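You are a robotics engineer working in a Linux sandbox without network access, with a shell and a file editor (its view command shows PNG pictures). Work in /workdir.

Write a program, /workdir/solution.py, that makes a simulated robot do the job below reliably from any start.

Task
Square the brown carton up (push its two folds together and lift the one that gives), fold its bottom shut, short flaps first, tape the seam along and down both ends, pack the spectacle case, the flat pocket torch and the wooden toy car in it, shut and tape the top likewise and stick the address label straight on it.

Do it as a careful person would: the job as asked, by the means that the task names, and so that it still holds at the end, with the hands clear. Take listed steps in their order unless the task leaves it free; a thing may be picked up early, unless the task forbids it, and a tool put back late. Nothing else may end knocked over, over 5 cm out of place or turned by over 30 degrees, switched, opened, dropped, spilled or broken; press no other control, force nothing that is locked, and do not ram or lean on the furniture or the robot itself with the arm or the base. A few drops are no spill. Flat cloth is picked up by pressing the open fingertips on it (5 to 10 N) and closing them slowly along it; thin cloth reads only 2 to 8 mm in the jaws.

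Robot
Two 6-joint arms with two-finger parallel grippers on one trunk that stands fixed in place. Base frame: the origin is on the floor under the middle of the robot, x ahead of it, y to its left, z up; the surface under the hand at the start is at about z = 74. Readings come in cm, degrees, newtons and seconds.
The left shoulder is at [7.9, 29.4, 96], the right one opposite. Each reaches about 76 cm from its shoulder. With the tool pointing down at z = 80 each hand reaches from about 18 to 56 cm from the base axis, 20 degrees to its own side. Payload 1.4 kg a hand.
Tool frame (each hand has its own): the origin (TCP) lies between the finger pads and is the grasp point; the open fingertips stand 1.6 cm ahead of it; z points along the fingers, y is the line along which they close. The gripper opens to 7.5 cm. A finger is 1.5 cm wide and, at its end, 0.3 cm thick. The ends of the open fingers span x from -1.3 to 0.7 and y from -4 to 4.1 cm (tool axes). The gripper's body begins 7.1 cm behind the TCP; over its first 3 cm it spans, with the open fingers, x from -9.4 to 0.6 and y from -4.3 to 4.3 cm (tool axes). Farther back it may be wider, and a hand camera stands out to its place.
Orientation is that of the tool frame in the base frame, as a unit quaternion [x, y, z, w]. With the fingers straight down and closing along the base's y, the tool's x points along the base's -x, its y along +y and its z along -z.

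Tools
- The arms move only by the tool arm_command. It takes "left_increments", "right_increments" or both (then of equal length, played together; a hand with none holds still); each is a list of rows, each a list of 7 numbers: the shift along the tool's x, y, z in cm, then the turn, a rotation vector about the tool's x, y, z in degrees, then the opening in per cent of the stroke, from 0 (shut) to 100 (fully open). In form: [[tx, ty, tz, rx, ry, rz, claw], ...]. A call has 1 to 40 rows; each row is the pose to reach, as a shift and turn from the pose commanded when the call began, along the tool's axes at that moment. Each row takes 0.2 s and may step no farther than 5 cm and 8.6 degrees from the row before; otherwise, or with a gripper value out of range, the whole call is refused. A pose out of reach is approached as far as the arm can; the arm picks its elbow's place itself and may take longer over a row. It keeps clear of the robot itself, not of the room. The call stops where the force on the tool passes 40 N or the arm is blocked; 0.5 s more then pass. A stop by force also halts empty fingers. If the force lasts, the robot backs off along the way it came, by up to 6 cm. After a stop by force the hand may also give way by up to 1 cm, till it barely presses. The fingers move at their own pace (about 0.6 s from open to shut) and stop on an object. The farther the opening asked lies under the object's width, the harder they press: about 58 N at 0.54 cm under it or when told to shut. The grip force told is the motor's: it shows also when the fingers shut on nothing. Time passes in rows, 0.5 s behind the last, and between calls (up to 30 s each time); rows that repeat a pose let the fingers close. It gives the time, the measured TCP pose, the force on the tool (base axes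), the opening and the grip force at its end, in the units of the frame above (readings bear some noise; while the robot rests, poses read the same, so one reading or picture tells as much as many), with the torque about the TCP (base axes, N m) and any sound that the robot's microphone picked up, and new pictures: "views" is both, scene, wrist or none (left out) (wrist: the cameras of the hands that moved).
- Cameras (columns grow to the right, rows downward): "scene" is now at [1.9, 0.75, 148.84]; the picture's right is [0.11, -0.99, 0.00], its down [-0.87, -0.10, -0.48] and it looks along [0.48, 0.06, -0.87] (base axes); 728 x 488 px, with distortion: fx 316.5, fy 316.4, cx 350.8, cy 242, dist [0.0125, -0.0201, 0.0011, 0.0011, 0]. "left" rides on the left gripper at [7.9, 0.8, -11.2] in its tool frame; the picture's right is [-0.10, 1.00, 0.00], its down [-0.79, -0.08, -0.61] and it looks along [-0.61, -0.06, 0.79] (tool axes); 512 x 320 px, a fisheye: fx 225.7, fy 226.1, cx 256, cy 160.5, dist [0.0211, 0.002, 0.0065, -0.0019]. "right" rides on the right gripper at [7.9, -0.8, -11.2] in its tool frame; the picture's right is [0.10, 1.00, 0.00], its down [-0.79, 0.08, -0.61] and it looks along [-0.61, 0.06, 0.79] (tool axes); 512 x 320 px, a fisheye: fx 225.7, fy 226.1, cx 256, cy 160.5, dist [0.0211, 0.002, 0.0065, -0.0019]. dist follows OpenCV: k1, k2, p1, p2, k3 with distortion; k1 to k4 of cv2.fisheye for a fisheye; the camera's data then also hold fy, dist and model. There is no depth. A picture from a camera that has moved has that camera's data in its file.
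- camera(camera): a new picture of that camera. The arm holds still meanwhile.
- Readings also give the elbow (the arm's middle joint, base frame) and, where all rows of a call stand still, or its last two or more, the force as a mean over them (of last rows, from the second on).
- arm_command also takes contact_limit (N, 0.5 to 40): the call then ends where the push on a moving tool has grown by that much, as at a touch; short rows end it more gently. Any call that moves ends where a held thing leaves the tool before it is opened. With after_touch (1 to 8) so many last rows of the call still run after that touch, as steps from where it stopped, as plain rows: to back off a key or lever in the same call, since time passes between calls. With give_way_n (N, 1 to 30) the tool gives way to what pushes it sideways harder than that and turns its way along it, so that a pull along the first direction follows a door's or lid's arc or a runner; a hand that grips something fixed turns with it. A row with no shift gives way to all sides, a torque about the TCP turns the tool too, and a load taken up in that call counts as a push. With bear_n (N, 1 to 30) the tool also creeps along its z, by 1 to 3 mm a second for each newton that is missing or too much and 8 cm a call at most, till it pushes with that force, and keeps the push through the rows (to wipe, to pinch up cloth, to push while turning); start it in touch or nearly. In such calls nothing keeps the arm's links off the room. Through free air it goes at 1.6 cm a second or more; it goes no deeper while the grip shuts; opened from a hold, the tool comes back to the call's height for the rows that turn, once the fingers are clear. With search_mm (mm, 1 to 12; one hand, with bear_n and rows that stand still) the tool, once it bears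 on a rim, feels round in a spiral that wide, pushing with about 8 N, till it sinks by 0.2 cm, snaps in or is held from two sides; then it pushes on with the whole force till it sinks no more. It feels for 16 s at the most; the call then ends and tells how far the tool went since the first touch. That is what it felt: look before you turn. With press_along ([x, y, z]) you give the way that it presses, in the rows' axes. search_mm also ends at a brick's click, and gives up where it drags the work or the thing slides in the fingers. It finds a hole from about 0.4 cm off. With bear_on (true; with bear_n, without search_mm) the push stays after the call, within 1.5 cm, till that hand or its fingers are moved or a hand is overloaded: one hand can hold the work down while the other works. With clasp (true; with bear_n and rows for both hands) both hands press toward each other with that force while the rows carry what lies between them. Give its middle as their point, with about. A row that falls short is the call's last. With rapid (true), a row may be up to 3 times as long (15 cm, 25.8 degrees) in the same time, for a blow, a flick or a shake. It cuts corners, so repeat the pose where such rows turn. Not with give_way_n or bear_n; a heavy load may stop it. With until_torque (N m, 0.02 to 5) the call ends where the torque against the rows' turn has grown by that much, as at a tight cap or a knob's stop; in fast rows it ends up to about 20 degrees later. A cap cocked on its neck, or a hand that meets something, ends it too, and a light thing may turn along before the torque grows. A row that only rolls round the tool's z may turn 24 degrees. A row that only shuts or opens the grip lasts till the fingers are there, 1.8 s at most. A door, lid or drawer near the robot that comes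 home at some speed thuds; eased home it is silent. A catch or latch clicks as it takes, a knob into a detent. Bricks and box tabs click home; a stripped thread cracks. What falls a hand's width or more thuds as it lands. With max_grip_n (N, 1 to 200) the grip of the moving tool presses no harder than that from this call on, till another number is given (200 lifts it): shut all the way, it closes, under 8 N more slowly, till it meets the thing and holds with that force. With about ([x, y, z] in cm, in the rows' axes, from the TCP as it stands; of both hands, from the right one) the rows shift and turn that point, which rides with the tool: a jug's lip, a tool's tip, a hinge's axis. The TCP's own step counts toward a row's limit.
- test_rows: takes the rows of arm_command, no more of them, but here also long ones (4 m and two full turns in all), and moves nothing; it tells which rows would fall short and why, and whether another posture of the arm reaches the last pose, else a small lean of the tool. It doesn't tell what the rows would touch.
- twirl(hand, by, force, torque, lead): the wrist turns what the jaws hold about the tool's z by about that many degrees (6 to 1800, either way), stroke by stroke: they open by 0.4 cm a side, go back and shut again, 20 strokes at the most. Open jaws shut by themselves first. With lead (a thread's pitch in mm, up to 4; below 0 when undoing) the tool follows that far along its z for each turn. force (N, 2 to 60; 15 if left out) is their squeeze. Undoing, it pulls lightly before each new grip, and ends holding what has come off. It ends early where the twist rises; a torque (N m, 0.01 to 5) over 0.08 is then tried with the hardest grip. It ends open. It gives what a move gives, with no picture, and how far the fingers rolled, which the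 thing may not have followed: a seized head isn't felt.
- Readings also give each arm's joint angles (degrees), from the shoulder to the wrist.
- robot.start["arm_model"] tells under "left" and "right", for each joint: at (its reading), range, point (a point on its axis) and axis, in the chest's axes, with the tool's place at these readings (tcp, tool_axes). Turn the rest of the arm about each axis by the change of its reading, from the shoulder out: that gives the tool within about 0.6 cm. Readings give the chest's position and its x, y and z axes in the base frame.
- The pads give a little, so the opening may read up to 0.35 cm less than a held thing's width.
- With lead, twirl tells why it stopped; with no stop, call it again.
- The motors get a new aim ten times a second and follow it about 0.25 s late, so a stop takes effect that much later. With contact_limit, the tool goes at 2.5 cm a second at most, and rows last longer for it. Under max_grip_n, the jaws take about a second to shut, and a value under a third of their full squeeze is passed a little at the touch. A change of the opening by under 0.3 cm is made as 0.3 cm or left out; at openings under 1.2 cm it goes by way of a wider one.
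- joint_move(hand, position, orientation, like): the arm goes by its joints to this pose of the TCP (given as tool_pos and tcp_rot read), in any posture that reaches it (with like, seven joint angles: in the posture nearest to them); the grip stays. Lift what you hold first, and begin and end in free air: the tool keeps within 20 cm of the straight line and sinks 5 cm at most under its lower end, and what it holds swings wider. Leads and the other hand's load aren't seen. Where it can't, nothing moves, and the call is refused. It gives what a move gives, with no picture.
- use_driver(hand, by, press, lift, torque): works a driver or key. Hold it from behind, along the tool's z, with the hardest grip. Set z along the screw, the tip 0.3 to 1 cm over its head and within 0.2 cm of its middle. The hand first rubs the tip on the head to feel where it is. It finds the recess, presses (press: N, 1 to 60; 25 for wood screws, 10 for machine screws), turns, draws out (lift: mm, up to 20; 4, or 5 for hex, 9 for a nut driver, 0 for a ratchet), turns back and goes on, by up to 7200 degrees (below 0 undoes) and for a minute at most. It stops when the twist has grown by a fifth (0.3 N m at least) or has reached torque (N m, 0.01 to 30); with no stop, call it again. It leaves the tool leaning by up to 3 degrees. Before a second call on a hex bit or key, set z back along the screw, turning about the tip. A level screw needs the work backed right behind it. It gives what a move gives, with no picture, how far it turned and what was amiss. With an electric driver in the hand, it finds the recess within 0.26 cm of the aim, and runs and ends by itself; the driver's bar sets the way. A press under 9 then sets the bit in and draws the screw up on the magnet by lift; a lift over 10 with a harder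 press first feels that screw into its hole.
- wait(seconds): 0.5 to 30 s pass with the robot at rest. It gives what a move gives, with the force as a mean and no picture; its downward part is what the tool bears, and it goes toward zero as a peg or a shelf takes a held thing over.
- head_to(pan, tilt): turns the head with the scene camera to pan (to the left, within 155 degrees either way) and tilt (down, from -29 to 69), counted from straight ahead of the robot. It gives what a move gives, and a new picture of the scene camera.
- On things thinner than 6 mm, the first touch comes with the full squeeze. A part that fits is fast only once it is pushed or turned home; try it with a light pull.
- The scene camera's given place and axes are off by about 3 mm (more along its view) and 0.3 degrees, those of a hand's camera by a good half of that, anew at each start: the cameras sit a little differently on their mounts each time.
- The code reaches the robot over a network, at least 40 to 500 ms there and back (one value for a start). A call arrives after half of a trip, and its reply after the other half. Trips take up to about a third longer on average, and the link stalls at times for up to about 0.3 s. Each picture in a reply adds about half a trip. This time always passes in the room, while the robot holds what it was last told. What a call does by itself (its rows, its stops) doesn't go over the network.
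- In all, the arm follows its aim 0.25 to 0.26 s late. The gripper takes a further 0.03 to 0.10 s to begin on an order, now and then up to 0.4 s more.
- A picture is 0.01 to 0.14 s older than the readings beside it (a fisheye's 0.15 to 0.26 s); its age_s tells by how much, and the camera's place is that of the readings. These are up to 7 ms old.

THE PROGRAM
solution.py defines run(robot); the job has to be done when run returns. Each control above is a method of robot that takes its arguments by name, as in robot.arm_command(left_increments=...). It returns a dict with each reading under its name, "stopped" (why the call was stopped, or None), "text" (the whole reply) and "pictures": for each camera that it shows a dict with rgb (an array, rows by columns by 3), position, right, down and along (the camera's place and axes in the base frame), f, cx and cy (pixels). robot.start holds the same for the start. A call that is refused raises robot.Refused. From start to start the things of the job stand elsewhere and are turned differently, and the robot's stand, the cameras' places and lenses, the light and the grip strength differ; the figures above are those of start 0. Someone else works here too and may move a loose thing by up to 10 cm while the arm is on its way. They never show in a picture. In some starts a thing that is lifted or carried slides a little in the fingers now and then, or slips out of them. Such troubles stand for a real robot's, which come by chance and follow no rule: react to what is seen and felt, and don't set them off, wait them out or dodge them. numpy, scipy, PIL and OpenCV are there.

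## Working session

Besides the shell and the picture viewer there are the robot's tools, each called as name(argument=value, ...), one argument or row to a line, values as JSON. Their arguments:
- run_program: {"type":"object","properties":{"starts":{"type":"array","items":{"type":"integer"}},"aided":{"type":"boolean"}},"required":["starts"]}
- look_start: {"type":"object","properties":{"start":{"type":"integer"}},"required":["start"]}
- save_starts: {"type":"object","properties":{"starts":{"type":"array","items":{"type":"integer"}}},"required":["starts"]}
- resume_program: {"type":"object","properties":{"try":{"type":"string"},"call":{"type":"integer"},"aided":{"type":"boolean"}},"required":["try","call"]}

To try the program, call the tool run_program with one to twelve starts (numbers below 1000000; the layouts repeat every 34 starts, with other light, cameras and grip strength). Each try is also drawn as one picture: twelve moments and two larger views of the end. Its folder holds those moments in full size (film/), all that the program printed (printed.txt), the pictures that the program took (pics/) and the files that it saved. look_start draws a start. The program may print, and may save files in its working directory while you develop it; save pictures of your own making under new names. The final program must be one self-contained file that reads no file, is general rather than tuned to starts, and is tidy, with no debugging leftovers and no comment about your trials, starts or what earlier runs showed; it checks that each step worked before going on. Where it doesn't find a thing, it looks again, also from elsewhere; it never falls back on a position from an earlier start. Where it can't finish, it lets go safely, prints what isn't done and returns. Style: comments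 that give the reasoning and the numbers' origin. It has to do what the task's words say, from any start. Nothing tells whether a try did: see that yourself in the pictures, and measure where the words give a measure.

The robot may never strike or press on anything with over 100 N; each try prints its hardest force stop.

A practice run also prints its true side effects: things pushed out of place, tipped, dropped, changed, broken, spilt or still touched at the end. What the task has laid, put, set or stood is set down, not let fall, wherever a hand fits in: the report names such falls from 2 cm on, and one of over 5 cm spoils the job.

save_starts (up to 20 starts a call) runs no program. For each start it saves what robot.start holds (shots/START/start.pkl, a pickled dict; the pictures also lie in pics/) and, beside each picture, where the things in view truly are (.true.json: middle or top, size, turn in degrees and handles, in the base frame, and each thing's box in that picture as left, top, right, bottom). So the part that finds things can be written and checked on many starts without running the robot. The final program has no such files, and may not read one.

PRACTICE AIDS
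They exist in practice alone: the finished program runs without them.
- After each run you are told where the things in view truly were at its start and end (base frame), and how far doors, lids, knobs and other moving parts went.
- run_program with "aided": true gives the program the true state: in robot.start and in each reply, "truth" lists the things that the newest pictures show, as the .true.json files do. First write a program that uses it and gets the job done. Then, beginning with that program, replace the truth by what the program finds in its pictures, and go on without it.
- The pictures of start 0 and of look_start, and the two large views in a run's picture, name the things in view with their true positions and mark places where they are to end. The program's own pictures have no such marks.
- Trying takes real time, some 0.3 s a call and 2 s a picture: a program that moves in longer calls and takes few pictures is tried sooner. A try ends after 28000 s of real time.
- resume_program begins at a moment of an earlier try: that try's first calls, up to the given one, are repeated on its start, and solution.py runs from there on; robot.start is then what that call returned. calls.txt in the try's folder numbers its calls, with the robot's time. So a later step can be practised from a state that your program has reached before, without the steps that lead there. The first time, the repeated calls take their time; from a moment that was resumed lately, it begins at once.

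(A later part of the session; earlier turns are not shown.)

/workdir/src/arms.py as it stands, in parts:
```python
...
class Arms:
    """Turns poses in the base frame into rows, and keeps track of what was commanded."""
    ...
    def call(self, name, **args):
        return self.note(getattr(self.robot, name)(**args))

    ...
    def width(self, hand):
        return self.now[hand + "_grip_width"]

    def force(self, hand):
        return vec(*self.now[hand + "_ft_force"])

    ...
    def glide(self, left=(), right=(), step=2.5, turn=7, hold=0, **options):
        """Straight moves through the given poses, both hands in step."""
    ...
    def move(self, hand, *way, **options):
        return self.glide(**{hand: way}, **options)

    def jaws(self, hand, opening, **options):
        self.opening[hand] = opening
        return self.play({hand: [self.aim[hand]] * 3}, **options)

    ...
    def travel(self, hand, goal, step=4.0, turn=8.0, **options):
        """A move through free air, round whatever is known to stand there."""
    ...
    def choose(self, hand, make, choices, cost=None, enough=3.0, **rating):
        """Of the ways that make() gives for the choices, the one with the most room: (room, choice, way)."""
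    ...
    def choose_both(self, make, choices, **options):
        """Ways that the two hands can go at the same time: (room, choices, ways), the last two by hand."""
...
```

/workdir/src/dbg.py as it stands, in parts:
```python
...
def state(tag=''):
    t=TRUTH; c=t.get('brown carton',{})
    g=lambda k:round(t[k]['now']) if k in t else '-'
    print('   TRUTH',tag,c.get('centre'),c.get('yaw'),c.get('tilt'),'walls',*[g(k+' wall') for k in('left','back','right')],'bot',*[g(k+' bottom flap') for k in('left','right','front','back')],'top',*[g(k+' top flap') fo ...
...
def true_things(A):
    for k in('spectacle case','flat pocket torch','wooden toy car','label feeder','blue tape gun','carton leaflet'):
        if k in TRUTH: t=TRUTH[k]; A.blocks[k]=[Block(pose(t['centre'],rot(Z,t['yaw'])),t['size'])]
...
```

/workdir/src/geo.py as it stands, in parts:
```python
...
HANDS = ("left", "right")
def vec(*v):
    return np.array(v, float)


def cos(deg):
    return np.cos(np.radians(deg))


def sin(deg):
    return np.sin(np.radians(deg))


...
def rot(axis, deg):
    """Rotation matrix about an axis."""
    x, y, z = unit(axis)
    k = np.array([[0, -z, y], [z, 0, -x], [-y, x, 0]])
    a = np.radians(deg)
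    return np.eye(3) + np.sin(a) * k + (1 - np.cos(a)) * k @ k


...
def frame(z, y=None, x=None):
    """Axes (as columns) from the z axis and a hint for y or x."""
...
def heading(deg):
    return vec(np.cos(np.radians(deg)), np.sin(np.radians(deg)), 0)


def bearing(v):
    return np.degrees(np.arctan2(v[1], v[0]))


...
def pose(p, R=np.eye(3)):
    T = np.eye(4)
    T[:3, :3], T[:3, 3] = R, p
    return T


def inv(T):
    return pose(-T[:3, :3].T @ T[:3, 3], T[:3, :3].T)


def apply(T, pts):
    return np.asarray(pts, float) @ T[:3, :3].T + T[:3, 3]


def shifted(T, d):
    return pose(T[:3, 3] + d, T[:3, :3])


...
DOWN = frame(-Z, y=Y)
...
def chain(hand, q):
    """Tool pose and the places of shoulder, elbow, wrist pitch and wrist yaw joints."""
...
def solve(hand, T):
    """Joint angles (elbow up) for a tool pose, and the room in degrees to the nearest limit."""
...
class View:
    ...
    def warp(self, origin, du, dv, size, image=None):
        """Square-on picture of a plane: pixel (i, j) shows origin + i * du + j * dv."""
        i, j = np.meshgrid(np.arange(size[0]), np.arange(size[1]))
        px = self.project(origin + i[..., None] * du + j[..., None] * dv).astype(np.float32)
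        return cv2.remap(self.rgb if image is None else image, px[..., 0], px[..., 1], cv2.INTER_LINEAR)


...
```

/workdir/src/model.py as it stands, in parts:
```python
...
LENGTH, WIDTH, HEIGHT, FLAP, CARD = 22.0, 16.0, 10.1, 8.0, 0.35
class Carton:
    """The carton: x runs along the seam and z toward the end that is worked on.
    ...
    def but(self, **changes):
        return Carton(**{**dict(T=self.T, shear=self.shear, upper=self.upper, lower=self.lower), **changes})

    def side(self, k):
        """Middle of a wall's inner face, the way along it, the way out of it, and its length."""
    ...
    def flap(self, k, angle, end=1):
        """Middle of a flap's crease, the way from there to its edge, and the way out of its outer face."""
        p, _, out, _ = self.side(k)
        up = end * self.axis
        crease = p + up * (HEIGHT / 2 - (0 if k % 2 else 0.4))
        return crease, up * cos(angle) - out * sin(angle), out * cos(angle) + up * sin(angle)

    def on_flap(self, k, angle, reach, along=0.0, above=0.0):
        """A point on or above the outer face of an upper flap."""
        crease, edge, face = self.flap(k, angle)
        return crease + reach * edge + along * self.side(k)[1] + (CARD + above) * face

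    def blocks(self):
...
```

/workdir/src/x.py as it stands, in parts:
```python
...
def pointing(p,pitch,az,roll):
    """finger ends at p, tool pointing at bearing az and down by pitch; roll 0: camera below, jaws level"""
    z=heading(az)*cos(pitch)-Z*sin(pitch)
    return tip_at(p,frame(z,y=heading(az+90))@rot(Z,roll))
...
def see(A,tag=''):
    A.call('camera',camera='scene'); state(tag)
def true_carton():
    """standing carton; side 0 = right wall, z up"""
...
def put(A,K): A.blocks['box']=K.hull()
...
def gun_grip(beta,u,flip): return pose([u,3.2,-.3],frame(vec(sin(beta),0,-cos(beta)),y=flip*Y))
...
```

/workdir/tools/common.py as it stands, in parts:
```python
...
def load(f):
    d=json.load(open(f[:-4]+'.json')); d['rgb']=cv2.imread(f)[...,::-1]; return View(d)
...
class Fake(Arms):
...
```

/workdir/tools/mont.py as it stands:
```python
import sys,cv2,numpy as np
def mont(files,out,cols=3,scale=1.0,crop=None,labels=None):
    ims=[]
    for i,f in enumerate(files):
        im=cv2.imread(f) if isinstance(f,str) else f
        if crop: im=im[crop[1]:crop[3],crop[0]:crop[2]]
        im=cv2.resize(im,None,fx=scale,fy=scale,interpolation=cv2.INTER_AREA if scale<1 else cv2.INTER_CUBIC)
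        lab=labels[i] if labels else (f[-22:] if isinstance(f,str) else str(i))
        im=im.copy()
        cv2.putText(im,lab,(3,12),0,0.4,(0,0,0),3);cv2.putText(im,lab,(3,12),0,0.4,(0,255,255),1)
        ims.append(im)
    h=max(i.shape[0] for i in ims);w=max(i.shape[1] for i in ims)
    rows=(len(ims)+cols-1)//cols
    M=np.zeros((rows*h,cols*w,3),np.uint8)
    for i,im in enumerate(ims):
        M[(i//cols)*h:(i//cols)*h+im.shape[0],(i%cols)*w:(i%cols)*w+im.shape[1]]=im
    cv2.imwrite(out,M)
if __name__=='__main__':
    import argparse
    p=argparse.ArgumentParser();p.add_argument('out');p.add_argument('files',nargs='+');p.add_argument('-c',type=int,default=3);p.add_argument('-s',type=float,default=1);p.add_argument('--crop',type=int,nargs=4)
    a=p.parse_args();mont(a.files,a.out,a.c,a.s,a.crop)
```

```bash
cd /workdir; ./show 160; d=$(./last); ./py tools/mont.py view/m.png $(ls $d/pics/*_scene.png | tail -4) -c 2 -s 2 --crop 200 100 520 340
```

```text
   TRUTH  [36.6, -24.8, 87.1] -61.0 90 walls 89 91 89 bot 97 102 91 91 top -1 - 1 -
#2 t428 r [ 33.9  -1.2 106.1] e [-0.5  2.  -0. ] 8 F [-2.  5. -3.] w 2.17  heard: snap
tilt s,n,z [13.5  1.3 -4.4] lean -34 F [ 6.  0. -3.]
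off s,n,z [17.3  0.3  3.7] lean -24 F [-0. -1. -6.]
over s,n,z [-16.   -0.   -4.3] lean 8 F [-2.  1. -3.]
#5 t439 r [ 53.4 -37.  107.6] e [ 1.3 -2.3 -0.1] 10 F [ 4. -6. -3.] w 2.17  heard: rip
wall s,n,z [-14.7   0.7  -4.2] lean 3 F [-7.  1. -3.]
#6 t441 r [ 53.4 -36.9 110. ] e [ 1.3 -2.3 -0.3] 10 F [ 2. -4. -6.] w 2.17  heard: rip
up s,n,z [-14.7   0.7  -1.8] lean 3 F [-4. -1. -6.]
#7 t442 r [ 53.3 -36.8 111.5] e [ 1.3 -2.2 -0.1] 10 F [ 2. -4. -6.] w 2.17  heard: rip
up s,n,z [-14.6   0.7  -0.3] lean 3 F [-4. -0. -6.]
up s,n,z [-14.5   0.7   0.3] lean 3 F [-5. -1. -4.]
#9 t444 r [ 53.2 -36.5 112.7] e [ 1.2 -1.9  0. ] 8 F [ 0. -4. -2.] w 2.17  heard: rip
up s,n,z [-13.8   0.9   1. ] lean 5 F [-3. -1. -2.]
up s,n,z [-9.   0.1  1.9] lean 13 F [ 2. -1. -3.]
#11 t447 r [ 49.6 -29.7 114.6] e [-0.4  1.3  1.4] 6 F [ 1. -1. 11.] w 2.2  heard: rip, rip
top s,n,z [-4.8  1.5  3.4] lean 9 F [-2. -0. 11.]
top s,n,z [-3.8  2.4  3.8] lean 5 F [-2. -1. 12.]
away s,n,z [-4.1  0.4  5.7] lean 5 F [ 0. -0. -5.]
away s,n,z [-4.1  0.3  9.6] lean 5 F [ 2. -3. -6.]
away s,n,z [-8.3  0.4  9.5] lean 5 F [ 2. -1. -7.]
#16 t454 r [ 52.3 -35.2 121.2] e [-0.2 -0.2 -0.8] 3 F [-3.  2. -7.] w 2.17  heard: snap
away s,n,z [-12.4   0.4   9.5] lean 4 F [ 3. -2. -7.]
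   TRUTH  [36.3, -24.7, 87.1] -62.0 90 walls 89 91 89 bot 96 102 90 91 top -1 - 1 -
```

View /workdir/view/m.png

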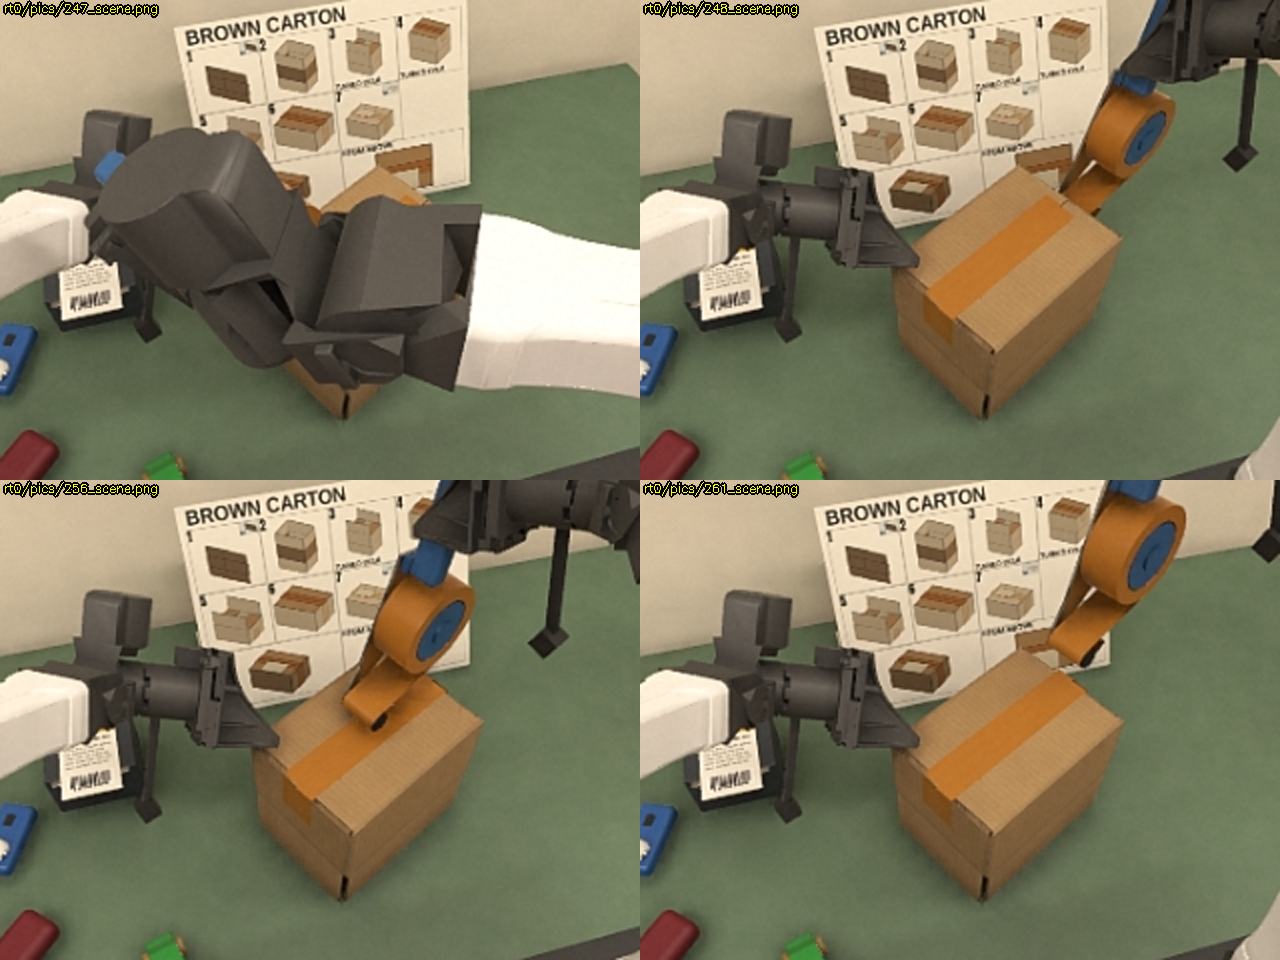

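```bash
cd /workdir
cat > tools/_a.py <<'E'
from common import *
exec(open('/workdir/src/x.py').read())
H=gun_grip(20,-19.5,-1)
for r in range(31,39):
    L=pickle.load(open(glob.glob(f'runs/{r:03d}*/log.pkl')[0],'rb')); last=None
    for i,l in enumerate(L):
        if 'right_tool_pos' in l: last=l
        for t in l.get('truth') or []:
            if t['name']=='blue tape gun' and last['right_grip_width']<3:
                G=pose(last['right_tool_pos'],Rot.from_quat(last['right_tcp_rot']).as_matrix())@inv(H)
                print(r,i,apply(inv(G),t['centre'])-vec(-14.15,5,0),t['tilt'],t['yaw'],t.get('foot_top_z'),'lowest pred',round(G[2,3]-1.2,1),np.round(last['right_ft_force']))
E
./py tools/_a.py | awk 'NR%2==0'
```

```text
31 7 [-11.3   -4.46  -3.12] 2 21.0 [73.8, 80.2] lowest pred 66.1 [-2.  0.  2.]
31 13 [ 0.06  0.67 -0.16] 6 19.0 [83.4, 91.8] lowest pred 86.0 [-1.  1. -5.]
31 15 [ 0.42  0.25 -0.22] 86 -130.0 [85.8, 118.3] lowest pred 86.5 [ 1. -0. -3.]
32 1 [ 0.51  0.21 -0.41] 89 -114.0 [85.7, 118.1] lowest pred 86.5 [ 0.  1. -4.]
32 3 [ 0.53  0.64 -0.51] 90 -105.0 [86.9, 119.0] lowest pred 87.6 [-2. -5. -6.]
32 5 [ 0.19  0.42 -0.54] 86 -123.0 [90.3, 123.3] lowest pred 91.0 [-0. -0. -5.]
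32 7 [-0.06  0.54 -0.73] 86 -112.0 [91.6, 125.0] lowest pred 91.9 [-2.  0.  4.]
33 0 [-0.08  0.56 -0.72] 87 -112.0 [91.6, 125.0] lowest pred 91.9 [-2. -1.  3.]
33 2 [ 0.13  0.23 -0.61] 90 -103.0 [97.3, 129.5] lowest pred 97.7 [-1. -1. -7.]
33 4 [ 0.65 -0.29 -0.08] 88 -120.0 [96.7, 129.1] lowest pred 97.7 [ 2.  2. -2.]
34 0 [ 0.68 -0.31 -0.09] 88 -120.0 [96.7, 129.0] lowest pred 97.7 [ 1.  0. -2.]
34 2 [ 0.59  0.84 -0.48] 89 -160.0 [86.1, 117.0] lowest pred 86.9 [-1. -3. -6.]
34 4 [ 0.55  0.7  -0.39] 90 73.0 [92.7, 124.1] lowest pred 94.2 [-0. -2. -6.]
34 6 [ 0.84 -0.18  0.06] 88 143.0 [96.4, 127.5] lowest pred 97.6 [ 1.  1. -2.]
35 1 [ 0.51  0.21 -0.41] 89 -114.0 [85.7, 118.1] lowest pred 86.5 [ 1.  0. -5.]
35 3 [ 0.52  0.2  -0.42] 89 -113.0 [85.7, 118.1] lowest pred 86.5 [ 2.  0. -4.]
36 1 [ 0.95 -0.19  0.06] 88 143.0 [96.4, 127.5] lowest pred 97.6 [ 1.  1. -2.]
36 3 [ 1.06 -1.16  0.06] 87 91.0 [95.3, 127.7] lowest pred 97.5 [-1.  2. -5.]
36 5 [ 1.01 -1.17  0.09] 87 91.0 [95.4, 127.8] lowest pred 97.5 [-0.  1. -4.]
37 0 [ 1.02 -1.17  0.1 ] 87 91.0 [95.4, 127.8] lowest pred 97.5 [-1.  0. -4.]
37 2 [ 1.03 -1.17  0.1 ] 87 90.0 [95.4, 127.8] lowest pred 97.5 [ 0. -0. -4.]
37 4 [ 1.04 -1.17  0.12] 87 90.0 [95.4, 127.8] lowest pred 97.6 [ 0. -0. -5.]
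37 6 [ 1.06 -1.2   0.12] 87 90.0 [95.4, 127.8] lowest pred 97.6 [ 1.  0. -4.]
37 8 [ 1.06 -1.19  0.12] 87 90.0 [95.4, 127.8] lowest pred 97.6 [-0.  0. -4.]
37 10 [ 1.07 -1.2   0.12] 87 90.0 [95.4, 127.8] lowest pred 97.6 [ 0.  0. -5.]
37 12 [ 1.07 -1.2   0.12] 87 90.0 [95.4, 127.9] lowest pred 97.6 [ 0. -0. -4.]
37 14 [ 0.97 -0.39  0.24] 89 -77.0 [92.1, 124.0] lowest pred 93.1 [-1. -1.  3.]
37 16 [ 1.27 -0.2   0.34] 88 -82.0 [92.9, 125.0] lowest pred 94.2 [-1. -1. -5.]
37 18 [1.22 0.01 0.35] 89 -70.0 [92.1, 124.4] lowest pred 93.4 [ 0. -1.  1.]
37 20 [1.21 0.09 0.35] 89 -72.0 [92.1, 124.4] lowest pred 93.4 [ 1. -1.  2.]
37 22 [1.19 0.46 0.27] 89 -67.0 [92.0, 124.9] lowest pred 93.4 [-0. -2. -1.]
37 24 [ 0.92 -0.31 -0.33] 89 -60.0 [88.7, 119.7] lowest pred 90.0 [-2.  3. -4.]
37 26 [ 0.89 -0.31 -0.35] 89 -60.0 [85.0, 115.9] lowest pred 86.3 [-1.  2. -2.]
37 28 [ 1.22 -0.06 -0.42] 89 -61.0 [85.4, 115.7] lowest pred 86.6 [-0. -2. -5.]
37 30 [ 1.15  0.07 -0.6 ] 89 -60.0 [85.6, 115.8] lowest pred 86.6 [ 0. -2. -5.]
38 1 [ 1.61 -0.29 -0.37] 91 -58.0 [84.7, 115.6] lowest pred 86.4 [-2.  4. -2.]
38 3 [ 1.91  0.29 -0.09] 90 -62.0 [93.0, 126.1] lowest pred 95.0 [-0. -1. -6.]
38 5 [ 1.17 -0.16 -0.04] 91 111.0 [84.8, 117.2] lowest pred 87.1 [ 4. -6. -3.]
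38 7 [ 1.23 -0.14  0.03] 91 112.0 [88.6, 121.0] lowest pred 91.0 [ 2. -4. -6.]
38 9 [ 1.09 -0.15 -0.01] 91 110.0 [89.8, 122.4] lowest pred 92.3 [ 0. -4. -2.]
38 11 [ 3.52 -0.76  0.27] 92 111.0 [89.1, 122.3] lowest pred 94.7 [ 1. -1. 11.]
38 13 [ 3.83 -0.54  0.61] 87 131.0 [91.7, 124.5] lowest pred 97.0 [-0.  0. -5.]
38 15 [ 3.75 -0.76  0.4 ] 87 129.0 [95.7, 128.4] lowest pred 100.8 [-2.  2. -7.]
38 17 [ 3.65 -0.85  0.31] 88 128.0 [95.8, 128.5] lowest pred 100.8 [-3.  2. -7.]
```

```bash
cd /workdir; grep -n "^def square" -A32 src/dev.py; cat src/e8.py; cat src/e10.py; sed -n '/^def main/,$p' src/e13.py
```

```text
118:def square(b,upto=100):
119-    tl=30; hl,hr=.25,.9
120-    c,r,a=carton_true(b)
121-    lf=c-11*r; rf=c+27*r
122-    RL=frame(-Z*cs(tl)+r*sn(tl),x=-a); RR=frame(-Z*cs(tl)-r*sn(tl),x=-a)
123-    b.go2([tip(lf-1.5*r+5*Z,RL)],[tip(rf+2*r+5*Z,RR)])
124-    b.go2([tip(lf-1.5*r+.1*Z,RL)],[tip(rf+2*r-.7*Z,RR)],step=1,hold=2)
125-    zl=apply(b.at('left'),TIP)[2]+hl; zr=apply(b.at('right'),TIP)[2]+hr
126-    pl=lf+(zl-74)*Z; pr=rf+(zr-74)*Z
127-    b.go2([tip(pl-1.2*r,RL)],[tip(pr+1.2*r,RR)],step=1)
128-    settle(b,{'left':tip(pl,RL),'right':tip(pr,RR)})
129-    pl=pl+(b.cmd['left'][2,3]-tip(pl,RL)[2,3])*Z; pr=pr+(b.cmd['right'][2,3]-tip(pr,RR)[2,3])*Z
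130-    b.go2([tip(pl,RL)],[tip(pr,RR)],step=.5)
131-    L=[];R=[]
132-    for ph,F in [(2,8),(2,24),(4,24),(7,20),(12,14),(20,10),(35,7),(50,5),(70,4),(90,4),(upto,4)]:
133-        p=pr+16*(r*(cs(ph)-cs(2))+Z*(sn(ph)-sn(2))); d=unit(p-pl)
134-        L.append(loaded('left',tip(pl,RL),F*r*cs(ph/2),pl)); R.append(loaded('right',tip(p,RR),-F*d,p))
135-    b.go2(L,R,step=1,views='scene'); b.state('squared')
def run(robot):
    b=Bot(robot); b.claw={'left':0.,'right':0.}
    b.cam(); b.state()
    c,r,a=carton_true(b)
    def notch(ph,back=0,F=None,w=3):
        C=c+11*r+16*(r*cs(ph)+Z*sn(ph))+.35*Z; bis=r*cs(ph/2)+Z*sn(ph/2); C=C+.3*bis
        tl=np.clip(90-ph/2,15,55); o=r*sn(tl)+Z*cs(tl)
        R=frame(-o*cs(25)+a*sn(25),x=-a)
        T=tip(C-bis*w/2/np.tan(np.radians(ph/2))+back*o,R)
        return T if F is None else loaded('right',T,F,C)
    b.go('right',shifted(b.cmd['right'],-10*Y),claw=40)
    b.jgo('right',notch(42,7))
    b.go('right',notch(42,1),*[notch(x) for x in range(45,81,5)],notch(85,F=-8*Z-2*r),step=1.5,hold=1,views='scene'); b.state(85)
    b.go('left',shifted(b.cmd['left'],-4*r+6*Z),shifted(b.cmd['left'],-16*r+14*Z),views='scene'); b.state('left off')
    for top in (130,150,165):
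        b.go('right',*[notch(x,F=-8*Z-2*r) for x in np.arange(90,top+1,5)],step=1.5,hold=2,views='scene'); b.state(top)
        b.go('right',*[notch(x,F=-5*Z) for x in np.arange(top,89,-5)],step=1.5,hold=1,views='scene'); b.state('90')
        if top>130: break
        c,r,a=carton_true(b)
    b.go('right',notch(90,8),step=1.5,hold=4,views='scene'); b.state('off')
    b.save(); quiet_end()
def panels(B,up,which='walls long short'):
    """B: x seam, z = open side considered (up=+1 top flaps)"""
    out=[]
    for s in(1,-1):
        if 'walls' in which: out+=[Block(B@pose([s*11.17,0,0]),(.35,16.7,10.1)),Block(B@pose([0,s*8.17,0]),(22.7,.35,10.1))]
        if 'long' in which: out+=[Block(B@pose([0,s*8.17,up*9.05]),(22,.35,8))]
        if 'short' in which: out+=[Block(B@pose([s*11.17,0,up*8.65]),(.35,15.5,8))]
    return out
def upright(B):
    """same box with z up and x to the right"""
    x=B[:3,0]*(1 if B[1,0]<0 else -1)
    return pose(B[:3,3],frame(Z,x=x))
def aimed(p,tilt,az,roll):
    """finger ends at p; the hand leans by tilt toward the bearing az"""
    o=heading(az)*sin(tilt)+Z*cos(tilt)
    return tip_at(p,frame(-o,x=heading(az+roll)+1e-3*Z) if tilt<1 else frame(-o,x=heading(az))@rot(Z,roll))
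def main(robot):
    A=Arms(robot); A.opening={'left':0,'right':7.5}
    A.call('camera',camera='scene'); true_things(A); B=true_box()
    A.blocks['box']=[Block(B,(22.7,16.7,26))]
    r,a=B[:3,0],B[:3,2]; H=B[:3,3]-5.05*a+8.1*Z
    goal=vec(42,-13,92.2)
    def make(p,dl,flip,gy):
        gr=heading(gy); ga=np.cross(Z,gr); Hg=goal+8.1*ga
        def at(Hh,rr,pp,back=0):
            aa=np.cross(Z,rr); z0=aa*cos(pp)-Z*sin(pp); z=z0*cos(dl)+rr*sin(dl)
            return pose(Hh-5.8*z0-back*z,frame(z,y=flip*np.cross(z0,rr)))
        T=at(H,r,p); low=-Z*8*sin(p)*.85+a*0; mid=heading((bearing(r)+gy)/2)
        return [shifted(at(H,r,p,5),low),shifted(at(H,r,p,-.5),low),T,at(H+5*Z+3*a,r,p+15),at(Hg+6*Z-5*ga,mid,72),at(Hg+5*Z-3*ga,gr,90),at(Hg+2.5*Z-ga,gr,92),at(Hg,gr,90)]
    h='right'
    res=A.choose(h,make,[(20,30,40),range(-30,31,15),(1,-1),(-100,-115,-130)],cost=lambda p,d,f,s:p*.02+abs(d)*.01,skip=['box'],opening=7.5); print(res[:2]); W=res[2]
    pin=B[:3,3]-9*r+8.35*Z
    res=A.choose('left',lambda t,az,ro:[aimed(pin+4*Z,t,az,ro),aimed(pin,t,az,ro)],[(30,45),range(60,151,30),range(0,360,45)],skip=['box'],extra=A.blocks['box']); print(res[:2]); P=res[2]
    A.travel('left',P[0]); A.move('left',P[1],loaded('left',P[1],-4*Z,pin),step=1)
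    A.travel(h,W[0]); A.move(h,*W[1:3],step=1.5,views='scene'); A.jaws(h,0,views='scene'); state('pinched')
    A.move('left',shifted(P[0],-2*r+Z),shifted(P[0],-16*r+4*Z))
    for T in W[3:]:
        A.move(h,T,step=1.5,turn=5,hold=1,views='scene'); state()
    A.jaws(h,4); A.move(h,W[-1]@pose([0,0,-5]),views='scene'); state('free'); print(true_box())
def main(robot):
    A=Arms(robot); A.opening={'left':4.5,'right':4.5}
    see(A); true_things(A); K=true_carton(); put(A,K)
    c,al=K.middle,K.shear; dg=bearing(11*K.seam+8*K.across)
    def box(c,dg,al): return Carton(pose(c,rot(Z,dg-bearing(11*X+8*heading(al)))),al)
    def at(h,c,dg,al,pitch,dev,roll,back=0):
        s=1 if h=='right' else -1
        half=np.sqrt(22.7**2+16.7**2+2*22.7*16.7*cos(al))/2
        p=c+s*heading(dg)*(half-2.25/np.tan(np.radians(al/2))+back)-1.5*Z
        return pointing(p,pitch,dg+(180 if s>0 else 0)+dev,roll)
    goal=vec(42,-4,c[2]); d2=-72
    plan=[(c,dg,al,6),(c,dg,al,0),(c,dg,70,0),((c+goal)/2,(dg+d2)/2,80,0),(goal,d2,85,0),(goal,d2,100,0),(goal,d2,90,4)]
    W=need(A.choose_both(lambda h,*k:[at(h,*p[:3],*k,p[3]) for p in plan],[(0,15,30),range(-30,31,15),(0,-30,30)],cost=lambda p,d,r:abs(d)*.01+abs(wrap(r,180))*.01,skip=['box'],work=[box(*p[:3]).blocks() for p in plan]),'corners',-.2)[1]
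    def go(*ps,**k): both(A,{h:[at(h,*p[:3],*W[h],p[3]) for p in ps] for h in HANDS},**k)
    for h in HANDS: A.travel(h,at(h,*plan[0][:3],*W[h],6))
    go(*plan[1:5],step=1,turn=4,views='scene'); state(85)
    a=85
    for _ in range(4):
        go(plan[6],step=1,hold=3,views='scene'); state('free')
        e=90-true_carton().shear
        if e<2 or DRY: break
        a+=e; go((goal,d2,a,0),step=1,hold=3,views='scene'); state(('push',a))
    K=true_carton() if not DRY else box(goal,d2,90); put(A,K)
    ang=[-8,0,25,50,75,90,105]
    def short(h,p0,p1,dev,roll):
        k=0 if h=='right' else 2
        return [pointing(K.on_flap(k,a,6.3,0,1.5 if a<0 else .3),p0+(p1-p0)*max(a,0)/105,bearing(-K.side(k)[2])+dev,roll) for a in ang]
    A.opening={'left':0,'right':0}
    W=need(A.choose_both(short,[(0,15,30),(30,45,60),range(-45,46,15),(0,-45,45,90,-90)],cost=lambda p,q,d,r:abs(d)*.005+abs(r)*.003,skip=['box'],work=[K.but(upper=(max(a,0),0,max(a,0),0)).blocks() for a in ang]),'short')[2]
    for h in HANDS: A.travel(h,W[h][0])
    for i,j in((1,4),(4,6),(6,7)):
        both(A,{h:W[h][i:j] for h in HANDS},step=1.2,hold=1,views='scene'); state(ang[j-1])
    both(A,{h:W[h][4:2:-1] for h in HANDS},step=1.2,hold=3,views='scene'); state('off')
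    A.call('wait',seconds=8); see(A,'8s')
```

```bash
cd /workdir; cat > tools/_a.py <<'E'
from common import *
out=[]
for f,c,yaw in(('runs/038_start0/pics/248_scene.png',(43.4,-20.8),-61.5),('runs/038_start0/pics/261_scene.png',(43.5,-20.8),-62)):
    V=load(f); s=heading(yaw); n=heading(yaw+90); k=25
    out.append(V.warp(vec(*c,92.5)-14*s+10*n,s/k,-n/k,(28*k,20*k)))
cv2.imwrite('view/m.png',np.hstack(out)[...,::-1])
E
./py tools/_a.py
```

```text
(no output)
```

View /workdir/view/m.png

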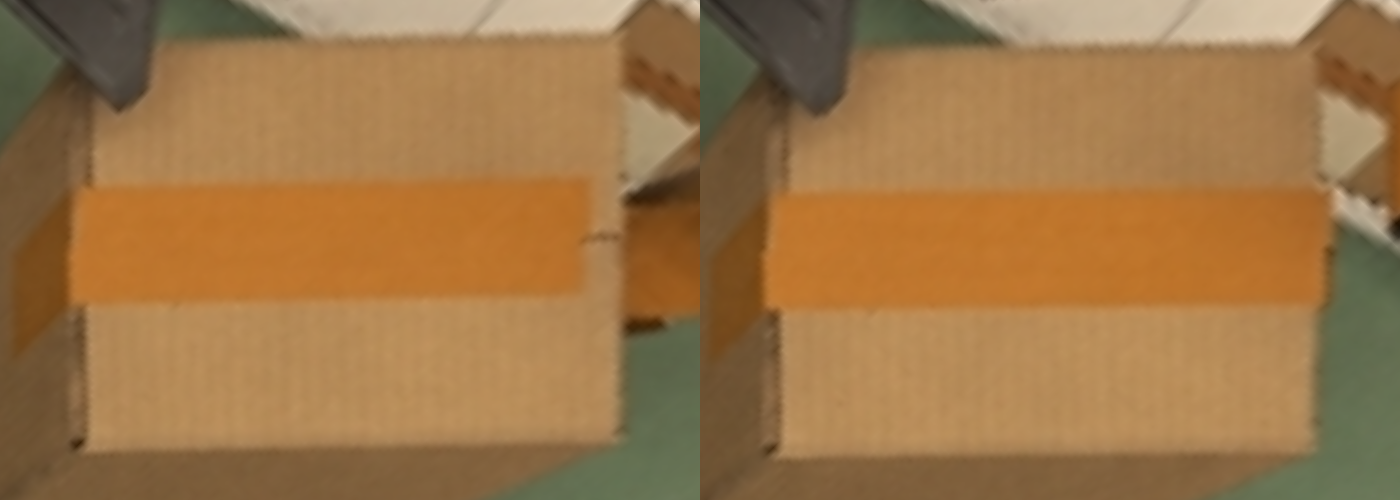

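```bash
cd /workdir
cat > tools/scan.py <<'E'
from common import *
exec(open('/workdir/src/x.py').read())
A=Fake()
def pinch(K,k,a,reach,along,phi,flip,back=0):
    c,e,f=K.flap(k,a); al=K.side(k)[1]; z=-e*cos(phi)+al*sin(phi)
    return pose(c+reach*e+along*al+CARD/2*f-back*z,frame(z,y=flip*f))
def shorts(K,top):
    ang=[-8,0,30,60,90,115,top]
    def mk(h,p0,p1,dev,roll,n):
        k=0 if h=='right' else 2
        return [pointing(K.on_flap(k,a,6.3,n,1.5 if a<0 else .3),p0+(p1-p0)*np.clip(a/110,0,1),bearing(-K.side(k)[2])+dev,roll) for a in ang]
    return A.choose_both(mk,[(15,30,45),(50,65,80),range(-60,61,20),(0,-45,45,90,-90),(0,)],opening=0,work=[K.but(upper=(max(a,0),0,max(a,0),0)).blocks() for a in ang])
def longs(K,h,k):
    ang=[0,0,30,55,78]; sg=(1 if k==1 else -1)*(1 if h=='left' else -1)
    def mk(phi,flip): return [pinch(K,k,a,5.5,sg*8.7,-sg*phi,flip,5 if i==0 else 0) for i,a in enumerate(ang)]
    return A.choose(h,mk,[(90,80,70,60),(1,-1)],opening=1.5,work=[K.but(upper=(90,a if k==1 else 45,90,a if k==3 else 0)).blocks()[:] for a in ang])
def both_pinch(K):
    shear=[50,90,130]
    def mk(h,al,phi,flip):
        k=1 if h=='left' else 3
        return [pinch(K.but(shear=s),k,0,5.8,al,phi,flip,b) for s,b in((50,5),(50,0),(90,0),(130,0),(90,5))]
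    return A.choose_both(mk,[(-5,0,5),range(-60,61,15),(1,-1)],opening=2,work=[K.but(shear=s).blocks() for s in(50,50,90,130,90)])
if __name__=='__main__':
  for x,y in((46,-22),(42,-22),(46,-15),(50,-22)):
    for psi in(-45,-55,-65):
        out=f'{x} {y} {psi}:'
        for z,top in((87.1,155),(79.45,135)):
            K=Carton(pose([x,y,z],rot(Z,psi)),lower=(0,0,0,0) if z>80 else None)
            r=shorts(K,top); out+=' | short %.1f %s'%(r[0],r[1] and r[1]['right'][:4])
            out+=' long %.1f %.1f'%(longs(K,'left',1)[0],longs(K,'left',3)[0])
            if z>80: r=both_pinch(K); out+=' pp %.1f'%r[0]
        print(out,flush=True)
E
time ./py tools/scan.py
```

```text
46 -22 -45: | short -3.0 (45, 50, -60, 0) long 0.8 0.8 pp -0.2 | short -1.2 (30, 65, -60, 0) long 0.8 0.8
46 -22 -55: | short -1.2 (45, 65, -60, -45) long 0.8 0.8 pp -0.2 | short 0.2 (15, 50, -60, 45) long 0.8 0.8
46 -22 -65: | short -1.2 (45, 65, -60, -45) long 0.8 0.8 pp -0.2 | short 0.2 (45, 65, -40, 0) long 0.8 0.8
42 -22 -45: | short -1.2 (30, 65, -60, 0) long 0.8 0.8 pp -0.2 | short 0.2 (30, 50, -60, 45) long 0.4 0.5
42 -22 -55: | short -1.2 (15, 65, -60, 0) long 0.8 0.8 pp -0.2 | short 0.4 (45, 65, -40, 0) long 0.8 0.8
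42 -22 -65: | short -1.2 (45, 65, -60, -45) long 0.8 0.8 pp -0.2 | short 0.5 (45, 65, -40, 0) long 0.8 0.8
46 -15 -45: | short -1.1 (15, 65, -60, 0) long 0.8 0.8 pp 1.7 | short 0.2 (15, 50, -60, 45) long 0.2 -0.2
46 -15 -55: | short -1.1 (15, 65, -60, 0) long 0.8 0.8 pp 0.4 | short 0.4 (30, 80, -60, -45) long -0.3 0.4
46 -15 -65: | short -0.7 (45, 80, -40, 0) long 0.8 0.8 pp -0.3 | short 0.5 (30, 65, -40, 0) long -0.2 0.8
50 -22 -45: | short -2.9 (45, 65, -60, -45) long 0.8 0.8 pp -0.2 | short -1.3 (30, 65, -60, 0) long 0.8 0.8
50 -22 -55: | short -1.2 (45, 65, -60, -45) long 0.8 0.8 pp -0.6 | short -0.1 (15, 50, -60, 45) long 0.8 0.8
50 -22 -65: | short -1.2 (45, 65, -60, -45) long 0.8 0.8 pp -2.4 | short 0.2 (45, 65, -40, 0) long 0.8 0.8
real	0m35.794s
user	0m35.898s
sys	0m0.052s
```

```bash
cd /workdir; for r in 022 023 024 025 026; do echo "== $r $(tail -1 runs/$r*/calls.txt)"; grep TRUTH runs/$r*/printed.txt | cut -c10-110 | tail -7; done; sed -n '/^def main/,$p' src/e16.py
```

```text
== 022 68 130.9 s camera
 [41.1, -1.1, 87.1] -127.0 90 walls 65 115 65 bot 0 -1 0 -13 top - 0 2 0
80 [38.8, -2.8, 87.1] -133.0 90 walls 95 85 95 bot 0 -1 - - top -1 0 1 0
100 [35.7, -3.4, 87.1] -128.0 90 walls 110 70 110 bot 0 -1 0 - top -1 0 1 0
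('push', 100) [35.7, -3.4, 87.1] -128.0 90 walls 110 70 110 bot 0 -1 0 - top -1 0 1 0
free [35.9, -2.3, 87.1] -124.0 90 walls 98 82 98 bot 0 -1 - - top -1 0 1 0
8s [35.9, -2.3, 87.1] -124.0 90 walls 98 82 98 bot 0 -1 - - top -1 0 1 0
== 023 72 140.8 s camera
85 [34.2, -2.3, 87.1] -106.0 90 walls 97 83 97 bot 0 -1 0 - top -1 0 1 0
free [34.2, -2.3, 87.1] -106.0 90 walls 97 83 97 bot 0 -1 0 - top -1 0 1 0
50 [34.2, -2.3, 87.1] -106.0 90 walls 94 86 94 bot 47 46 -2 -13 top -1 0 1 -
90 [34.4, -1.7, 87.1] -106.0 90 walls 92 88 92 bot 90 96 -2 -13 top -1 0 - 1
105 [34.4, -1.7, 87.1] -106.0 90 walls 92 88 92 bot 103 112 -2 -13 top -1 0 1 -
off [34.4, -1.7, 87.1] -106.0 90 walls 92 88 92 bot 58 57 -2 -13 top -1 0 1 -
8s [34.4, -1.7, 87.1] -106.0 90 walls 92 88 92 bot 58 57 -2 -13 top -1 0 1 -
== 024 81 178.6 s camera
 [34.4, -1.7, 87.1] -106.0 90 walls 92 88 92 bot 58 57 -2 -13 top -1 0 1 -
free [34.4, -1.6, 87.1] -106.0 90 walls 92 88 92 bot 53 57 -2 -13 top -1 0 - -
135 [34.4, -1.7, 87.1] -106.0 90 walls 92 88 92 bot 125 137 -2 -13 top -1 0 - 1
free [34.4, -1.7, 87.1] -106.0 90 walls 92 88 92 bot 65 71 -2 -13 top -1 0 1 -
150 [34.4, -1.7, 87.1] -106.0 90 walls 92 88 92 bot 135 146 -2 -13 top -1 0 - 1
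free [34.4, -1.7, 87.1] -106.0 90 walls 92 88 92 bot 82 88 -2 -13 top -1 0 - 1
10s [34.4, -1.7, 87.1] -106.0 90 walls 92 88 92 bot 82 88 -2 -13 top -1 0 - 1
== 025 89 204.7 s arm_command
 [34.4, -1.7, 87.1] -106.0 90 walls 92 88 92 bot 82 88 -2 -13 top -1 0 - 1
50 [35.1, -2.4, 87.1] -102.0 90 walls 90 90 90 bot 83 88 20 24 top -1 0 -2 4
90 [40.1, -2.6, 87.2] -104.0 90 walls 88 92 88 bot 88 90 7 74 top -1 0 0 4
free [39.9, -2.1, 87.1] -109.0 90 walls 88 92 88 bot 86 88 7 42 top -1 0 1 4
== 026 89 206.4 s arm_command
 [34.4, -1.7, 87.1] -106.0 90 walls 92 88 92 bot 82 88 -2 -13 top -1 0 - 1
165 [34.4, -1.7, 87.1] -106.0 90 walls 92 88 92 bot 143 162 -2 -13 top -1 0 - 1
free [34.4, -1.7, 87.1] -106.0 90 walls 92 88 92 bot 84 93 -2 -13 top -1 0 1 -
180 [34.5, -1.8, 87.1] -106.0 90 walls 92 88 92 bot 155 167 -2 -13 top -1 0 - 1
free [34.4, -1.8, 87.1] -105.0 90 walls 91 89 91 bot 88 96 -2 -13 top -1 0 0 -
180 [34.4, -2.0, 87.1] -104.0 90 walls 91 89 91 bot 157 168 -2 -13 top -1 0 - 1
free [34.4, -2.0, 87.1] -104.0 90 walls 91 89 91 bot 96 102 -2 -13 top -1 0 0 -
def main(robot):
    A=Arms(robot); A.opening={'left':4,'right':4}
    see(A); true_things(A); K=true_carton(); put(A,K)
    A.opening={'left':0,'right':0}; A.glide(left=[shifted(A.aim['left'],-7*K.seam+2*Z)],right=[shifted(A.aim['right'],7*K.seam+2*Z)])
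    A.travel('left',pose([36,25,98],DOWN))
    h='right'
    for k in(1,3):
        def at(a,p,flip,back=0):
            crease,edge,face=K.flap(k,a); e=K.seam*(1 if h=='right' else -1)
            z=-e*cos(p)-edge*sin(p)
            return pose(crease+5.5*edge+CARD/2*face+8.7*e-back*z,frame(z,y=flip*face))
        a0=K.upper[k]
        plan=[(a0,5),(a0,0),(20,0),(40,0),(60,0),(78,0),(45,0),(45,5)]
        def flaps(a): u=list(K.upper); u[k]=a; return [b for i,b in enumerate(K.but(upper=u).blocks()) if i!=3*k+1]
        W=need(A.choose(h,lambda *c:[at(a,*c,b) for a,b in plan],[(0,10,20,30,45),(1,-1)],cost=lambda p,f:abs(p-15)*.01,skip=['box'],opening=0,work=[flaps(a) for a,_ in plan]),'pinch',-.5)[2]
        A.opening[h]=4; A.travel(h,W[0])
        def go(ix,tag,**k): A.move(h,*[W[i] for i in ix],step=1.2,turn=4,views='scene',**k); state(tag); print(A.force(h),A.now[h+'_wrist_torque'],A.width(h))
        go([1],'in'); A.opening[h]=0; go([1],'shut',hold=3)
        go([2],20); go([3],40); go([4,5],78); A.call('wait',seconds=10); go([6],45)
        A.opening[h]=3; go([6],'open',hold=2); go([7],'free')
        K=true_carton() if not DRY else K.but(upper=(90,50,90,50 if k==3 else 0)); put(A,K)
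    A.travel('right',pose([36,-40,95],DOWN)); A.opening['left']=7.5
    top=K.middle+5.4*Z-7*K.seam
    def press(p,s,dev): 
        return [pointing(top+d*Z,p,bearing(s*K.seam)+dev,0) for d in(7,3,0)]
    W=need(A.choose('left',press,[(35,45,55,65),(1,),(0,)],cost=lambda p,s,d:abs(p-50)*.02,skip=['box'],work=[K.blocks(),[],K.but(upper=(90,90,90,90)).blocks()]),'press')[2]
    A.travel('left',W[0]); A.move('left',*W[1:],step=1,hold=2,views='scene'); state('down'); print(A.force('left'),A.tip('left')-top)
    for F in(10,20):
        A.move('left',loaded('left',W[2],-F*Z,top),step=.5,hold=3,views='scene'); state(F); print(A.force('left'),A.tip('left')-top)
```

```bash
cd /workdir; cat src/x.py - > src/e25.py <<'E'
def main(robot):
    A=Arms(robot); A.opening={'left':0,'right':0}
    see(A); true_things(A); K=true_carton(); put(A,K)
    A.glide(left=[shifted(A.aim['left'],-9*K.seam+1*Z)],right=[shifted(A.aim['right'],9*K.seam+1*Z)])
    A.travel('left',pose([36,25,98],DOWN))
    h='right'; k=1
    def at(a,p,flip,back=0):
        crease,edge,face=K.flap(k,a); e=K.seam
        z=-e*cos(p)-edge*sin(p)
        return pose(crease+6.8*edge+CARD/2*face+8.7*e-back*z,frame(z,y=flip*face))
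    flip=max((1,-1),key=lambda f:min(solve(h,at(a,10,f))[1] for a in(0,78)))
    A.opening[h]=2; A.travel(h,at(-2,10,flip,6)); A.move(h,at(-2,10,flip),step=1); A.jaws(h,0)
    for a in(12,20,30,45,60,78):
        A.move(h,at(a,10,flip),step=1,turn=3,hold=3,views='scene'); state(a); print(A.force(h),A.now[h+'_wrist_torque'],A.width(h))
    A.call('head_to',pan=150,tilt=-20)
E
./build e25 023 72 && ./py tools/dry.py 023 | tail -3
```

```text
[ 0.2  0.5 -0.3] [-0.02, -0.01, -0.04] 0.0
  !! margin right -0.5 [ 11.  23.  69. -88.  53. -81.]
[ 0.2  0.5 -0.3] [-0.02, -0.01, -0.04] 0.0resume 023_start0 72 logidx 13
```

resume_program(
  try="023_start0",
  call=72,
  aided=true,
)

```text
start 0: the program ran to its end; ended at 166 s after 13 calls; force stops 3, the hardest at 48 N; side effects: lost carton back bottom is still touched; picture: runs/039_start0/film.png
truly, at the start (base frame, cm): brown carton middle [37.0, -12.0, 74.2], turned -90.0 degrees; spectacle case middle [32.8, 26.2, 75.7], turned -44.0 degrees; brown carton inside top [32.5, -12.0, 82.3], turned -90.0 degrees; flat pocket torch middle [51.1, 25.9, 75.5], turned 157.0 degrees; wooden toy car middle [27.4, 6.9, 75.9], turned -165.0 degrees; address label middle [56.5, 13.0, 81.5], turned -90.0 degrees; brown carton left bottom flap middle [28.3, -9.0, 74.8], turned to 0.0 degrees (shut 90.0, open 0.0); brown carton front bottom flap middle [27.9, -12.0, 74.2], turned to 0.0 degrees (shut 90.0, open 0.0); brown carton left wall middle [37.0, -9.0, 74.8], turned to 2.0 degrees (shut 90.0, open 0.0); brown carton back bottom flap middle [27.9, -28.0, 75.1], turned to 0.0 degrees (shut 90.0, open 0.0); label feeder middle [59.1, 13.0, 77.7], turned -90.0 degrees; brown carton left top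 flap middle [45.7, -9.0, 74.8], turned to 0.0 degrees (shut 90.0, open 0.0); brown carton back wall middle [37.0, -28.0, 75.1], turned to 178.0 degrees (shut 90.0, open 0.0); brown carton front top flap middle [46.1, -12.0, 74.2], turned to 0.0 degrees (shut 90.0, open 0.0); brown carton back top flap middle [46.1, -28.0, 75.1], turned to 0.0 degrees (shut 90.0, open 0.0)
truly, at the end (base frame, cm): brown carton middle [34.1, 2.7, 86.7], turned -117.0 degrees; spectacle case middle [32.8, 26.2, 75.7], turned -44.0 degrees; brown carton inside top [41.1, -0.9, 91.7], turned -117.0 degrees; flat pocket torch middle [51.1, 25.9, 75.5], turned 157.0 degrees; wooden toy car middle [27.4, 6.9, 75.9], turned -165.0 degrees; address label middle [56.5, 13.0, 81.5], turned -90.0 degrees; brown carton right bottom flap middle [37.4, -7.8, 94.1], turned to 56.9 degrees (shut 90.0, open 0.0); brown carton back bottom flap middle [47.8, -4.4, 96.8], turned to 4.4 degrees (shut 90.0, open 0.0); brown carton right wall middle [36.3, -11.0, 87.2], turned to 89.8 degrees (shut 90.0, open 0.0); brown carton back wall middle [48.6, -4.8, 87.7], turned to 90.2 degrees (shut 90.0, open 0.0); brown carton front bottom flap middle [33.5, 3.0, 95.8], turned to -1.3 degrees (shut 90.0, open 0.0); brown carton left bottom flap middle [44.6, 6.2, 94.3], turned to 53.4 degrees (shut 90.0, open 0.0); brown carton right top flap middle [36.7, -11.3, 78.5], turned to -0.1 degrees (shut 90.0, open 0.0); brown carton left wall middle [46.5, 8.9, 87.2], turned to 89.8 degrees (shut 90.0, open 0.0); brown carton back top flap middle [49.2, -5.1, 78.6], turned to -1.4 degrees (shut 90.0, open 0.0); brown carton front top flap middle [35.6, 1.9, 77.8], turned to 16.5 degrees (shut 90.0, open 0.0)
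truly, parts that move: brown carton left bottom flap turns from 90 (shut) to 0 (open) degrees: 0 at the start, 0 to 103.4 on the way, 53.4 at the end; brown carton front bottom flap turns from 90 (shut) to 0 (open) degrees: 0 at the start, -1.6 to 0.3 on the way, -1.3 at the end; brown carton left wall turns from 90 (shut) to 0 (open) degrees: 2 at the start, 2 to 135 on the way, 89.8 at the end; brown carton back bottom flap turns from 90 (shut) to 0 (open) degrees: 0 at the start, -37.2 to 4.4 on the way, 4.4 at the end; brown carton left top flap turns from 90 (shut) to 0 (open) degrees: 0 at the start, -3.4 to 5.5 on the way, 1.5 at the end; brown carton back wall turns from 90 (shut) to 0 (open) degrees: 178 at the start, 45 to 178 on the way, 90.2 at the end; brown carton front top flap turns from 90 (shut) to 0 (open) degrees: 0 at the start, 0 to 18.7 on the way, 16.5 at the end; brown carton back top flap turns from 90 (shut) to 0 (open) degrees: 0 at the start, -1.4 to 1.4 on the way, -1.4 at the end
```

```bash
cd /workdir; ./show 160
```

```text
   TRUTH  [34.4, -1.7, 87.1] -106.0 90 walls 92 88 - bot 58 57 -2 -13 top -1 - 1 1
  !! tight travel right [ 1.4 -0.7]
   TRUTH 12 [34.5, -0.8, 87.2] -106.0 90 walls 90 90 90 bot 53 57 -1 4 top -1 - 1 1
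[ 2.6 -2.3  5.9] [-0.49, 0.49, 0.16] 0.28
   TRUTH 20 [32.8, -0.3, 87.1] -106.0 89 walls 90 90 90 bot 53 57 -1 4 top -1 - 12 0
[ 2.3 -0.4 11.2] [-0.14, 1.42, 0.17] 0.31
   TRUTH 30 [31.8, 0.1, 86.7] -106.0 88 walls 90 90 90 bot 53 57 -1 4 top -1 - 18 -1
[ 0.6 -5.3 18.3] [-0.24, 2.23, 0.71] 0.68
   TRUTH 45 [31.7, 1.0, 86.7] -107.0 85 walls 90 90 90 bot 53 57 -1 4 top - -6 16 -1
[ 2.2 -5.2 25.7] [0.33, 2.9, 1.04] 1.55
   TRUTH 60 [32.4, 1.8, 86.7] -111.0 87 walls 90 90 90 bot 53 57 -1 4 top - -9 19 -1
[ 1.6 -7.6 29.2] [0.42, 3.25, 1.38] 2.6
  !! margin right -0.5 [ 11.  23.  69. -88.  53. -81.]
#12 t163 r [ 41.4 -11.9 101.6] e [0.  0.3 7.9] 11 F [-1. -4. 14.] w 2.39 stopped in row 6 (right hand): the force on the tool passed its limit at 46 N (the read
   TRUTH 78 [34.1, 2.7, 86.7] -117.0 86 walls 90 90 90 bot 53 57 -1 4 top - 0 16 -1
[-0.9 -4.3 14. ] [0.25, 1.62, 0.68] 2.39
```

```bash
cd /workdir
cat src/x.py - > src/e26.py <<'E'
PARK={h:chain(h,vec(s*82,-5,5,80,0,0))[0] for h,s in zip(HANDS,(1,-1))}
def main(robot):
    A=Arms(robot); A.opening={'left':7.5,'right':7.5}
    for h in HANDS: A.travel(h,PARK[h])
    A.call('head_to',pan=-12,tilt=58)
    A.call('head_to',pan=150,tilt=-20)
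E
./build e26 && ./py tools/dry.py s0 && ./py -c "
from common import *
print(chain('left',vec(82,-5,5,80,0,0)))"
```

```text
Traceback (most recent call last):
  File "<string>", line 637, in run
  File "<string>", line 676, in main
  File "<string>", line 608, in init
  File "<string>", line 375, in __init__
  File "<string>", line 577, in note
TypeError: string indices must be integers, not 'str'
(array([[ -0.14,  -0.99,   0.02,   9.35],
       [ -0.98,   0.14,   0.17,  53.8 ],
       [ -0.17,   0.  ,  -0.98, 103.87],
       [  0.  ,   0.  ,   0.  ,   1.  ]]), array([[  6.28,  31.98,  96.  ],
       [  5.96,  29.7 , 122.3 ],
       [  9.37,  53.96, 128.3 ],
       [  9.55,  55.24, 121.01]]))
```

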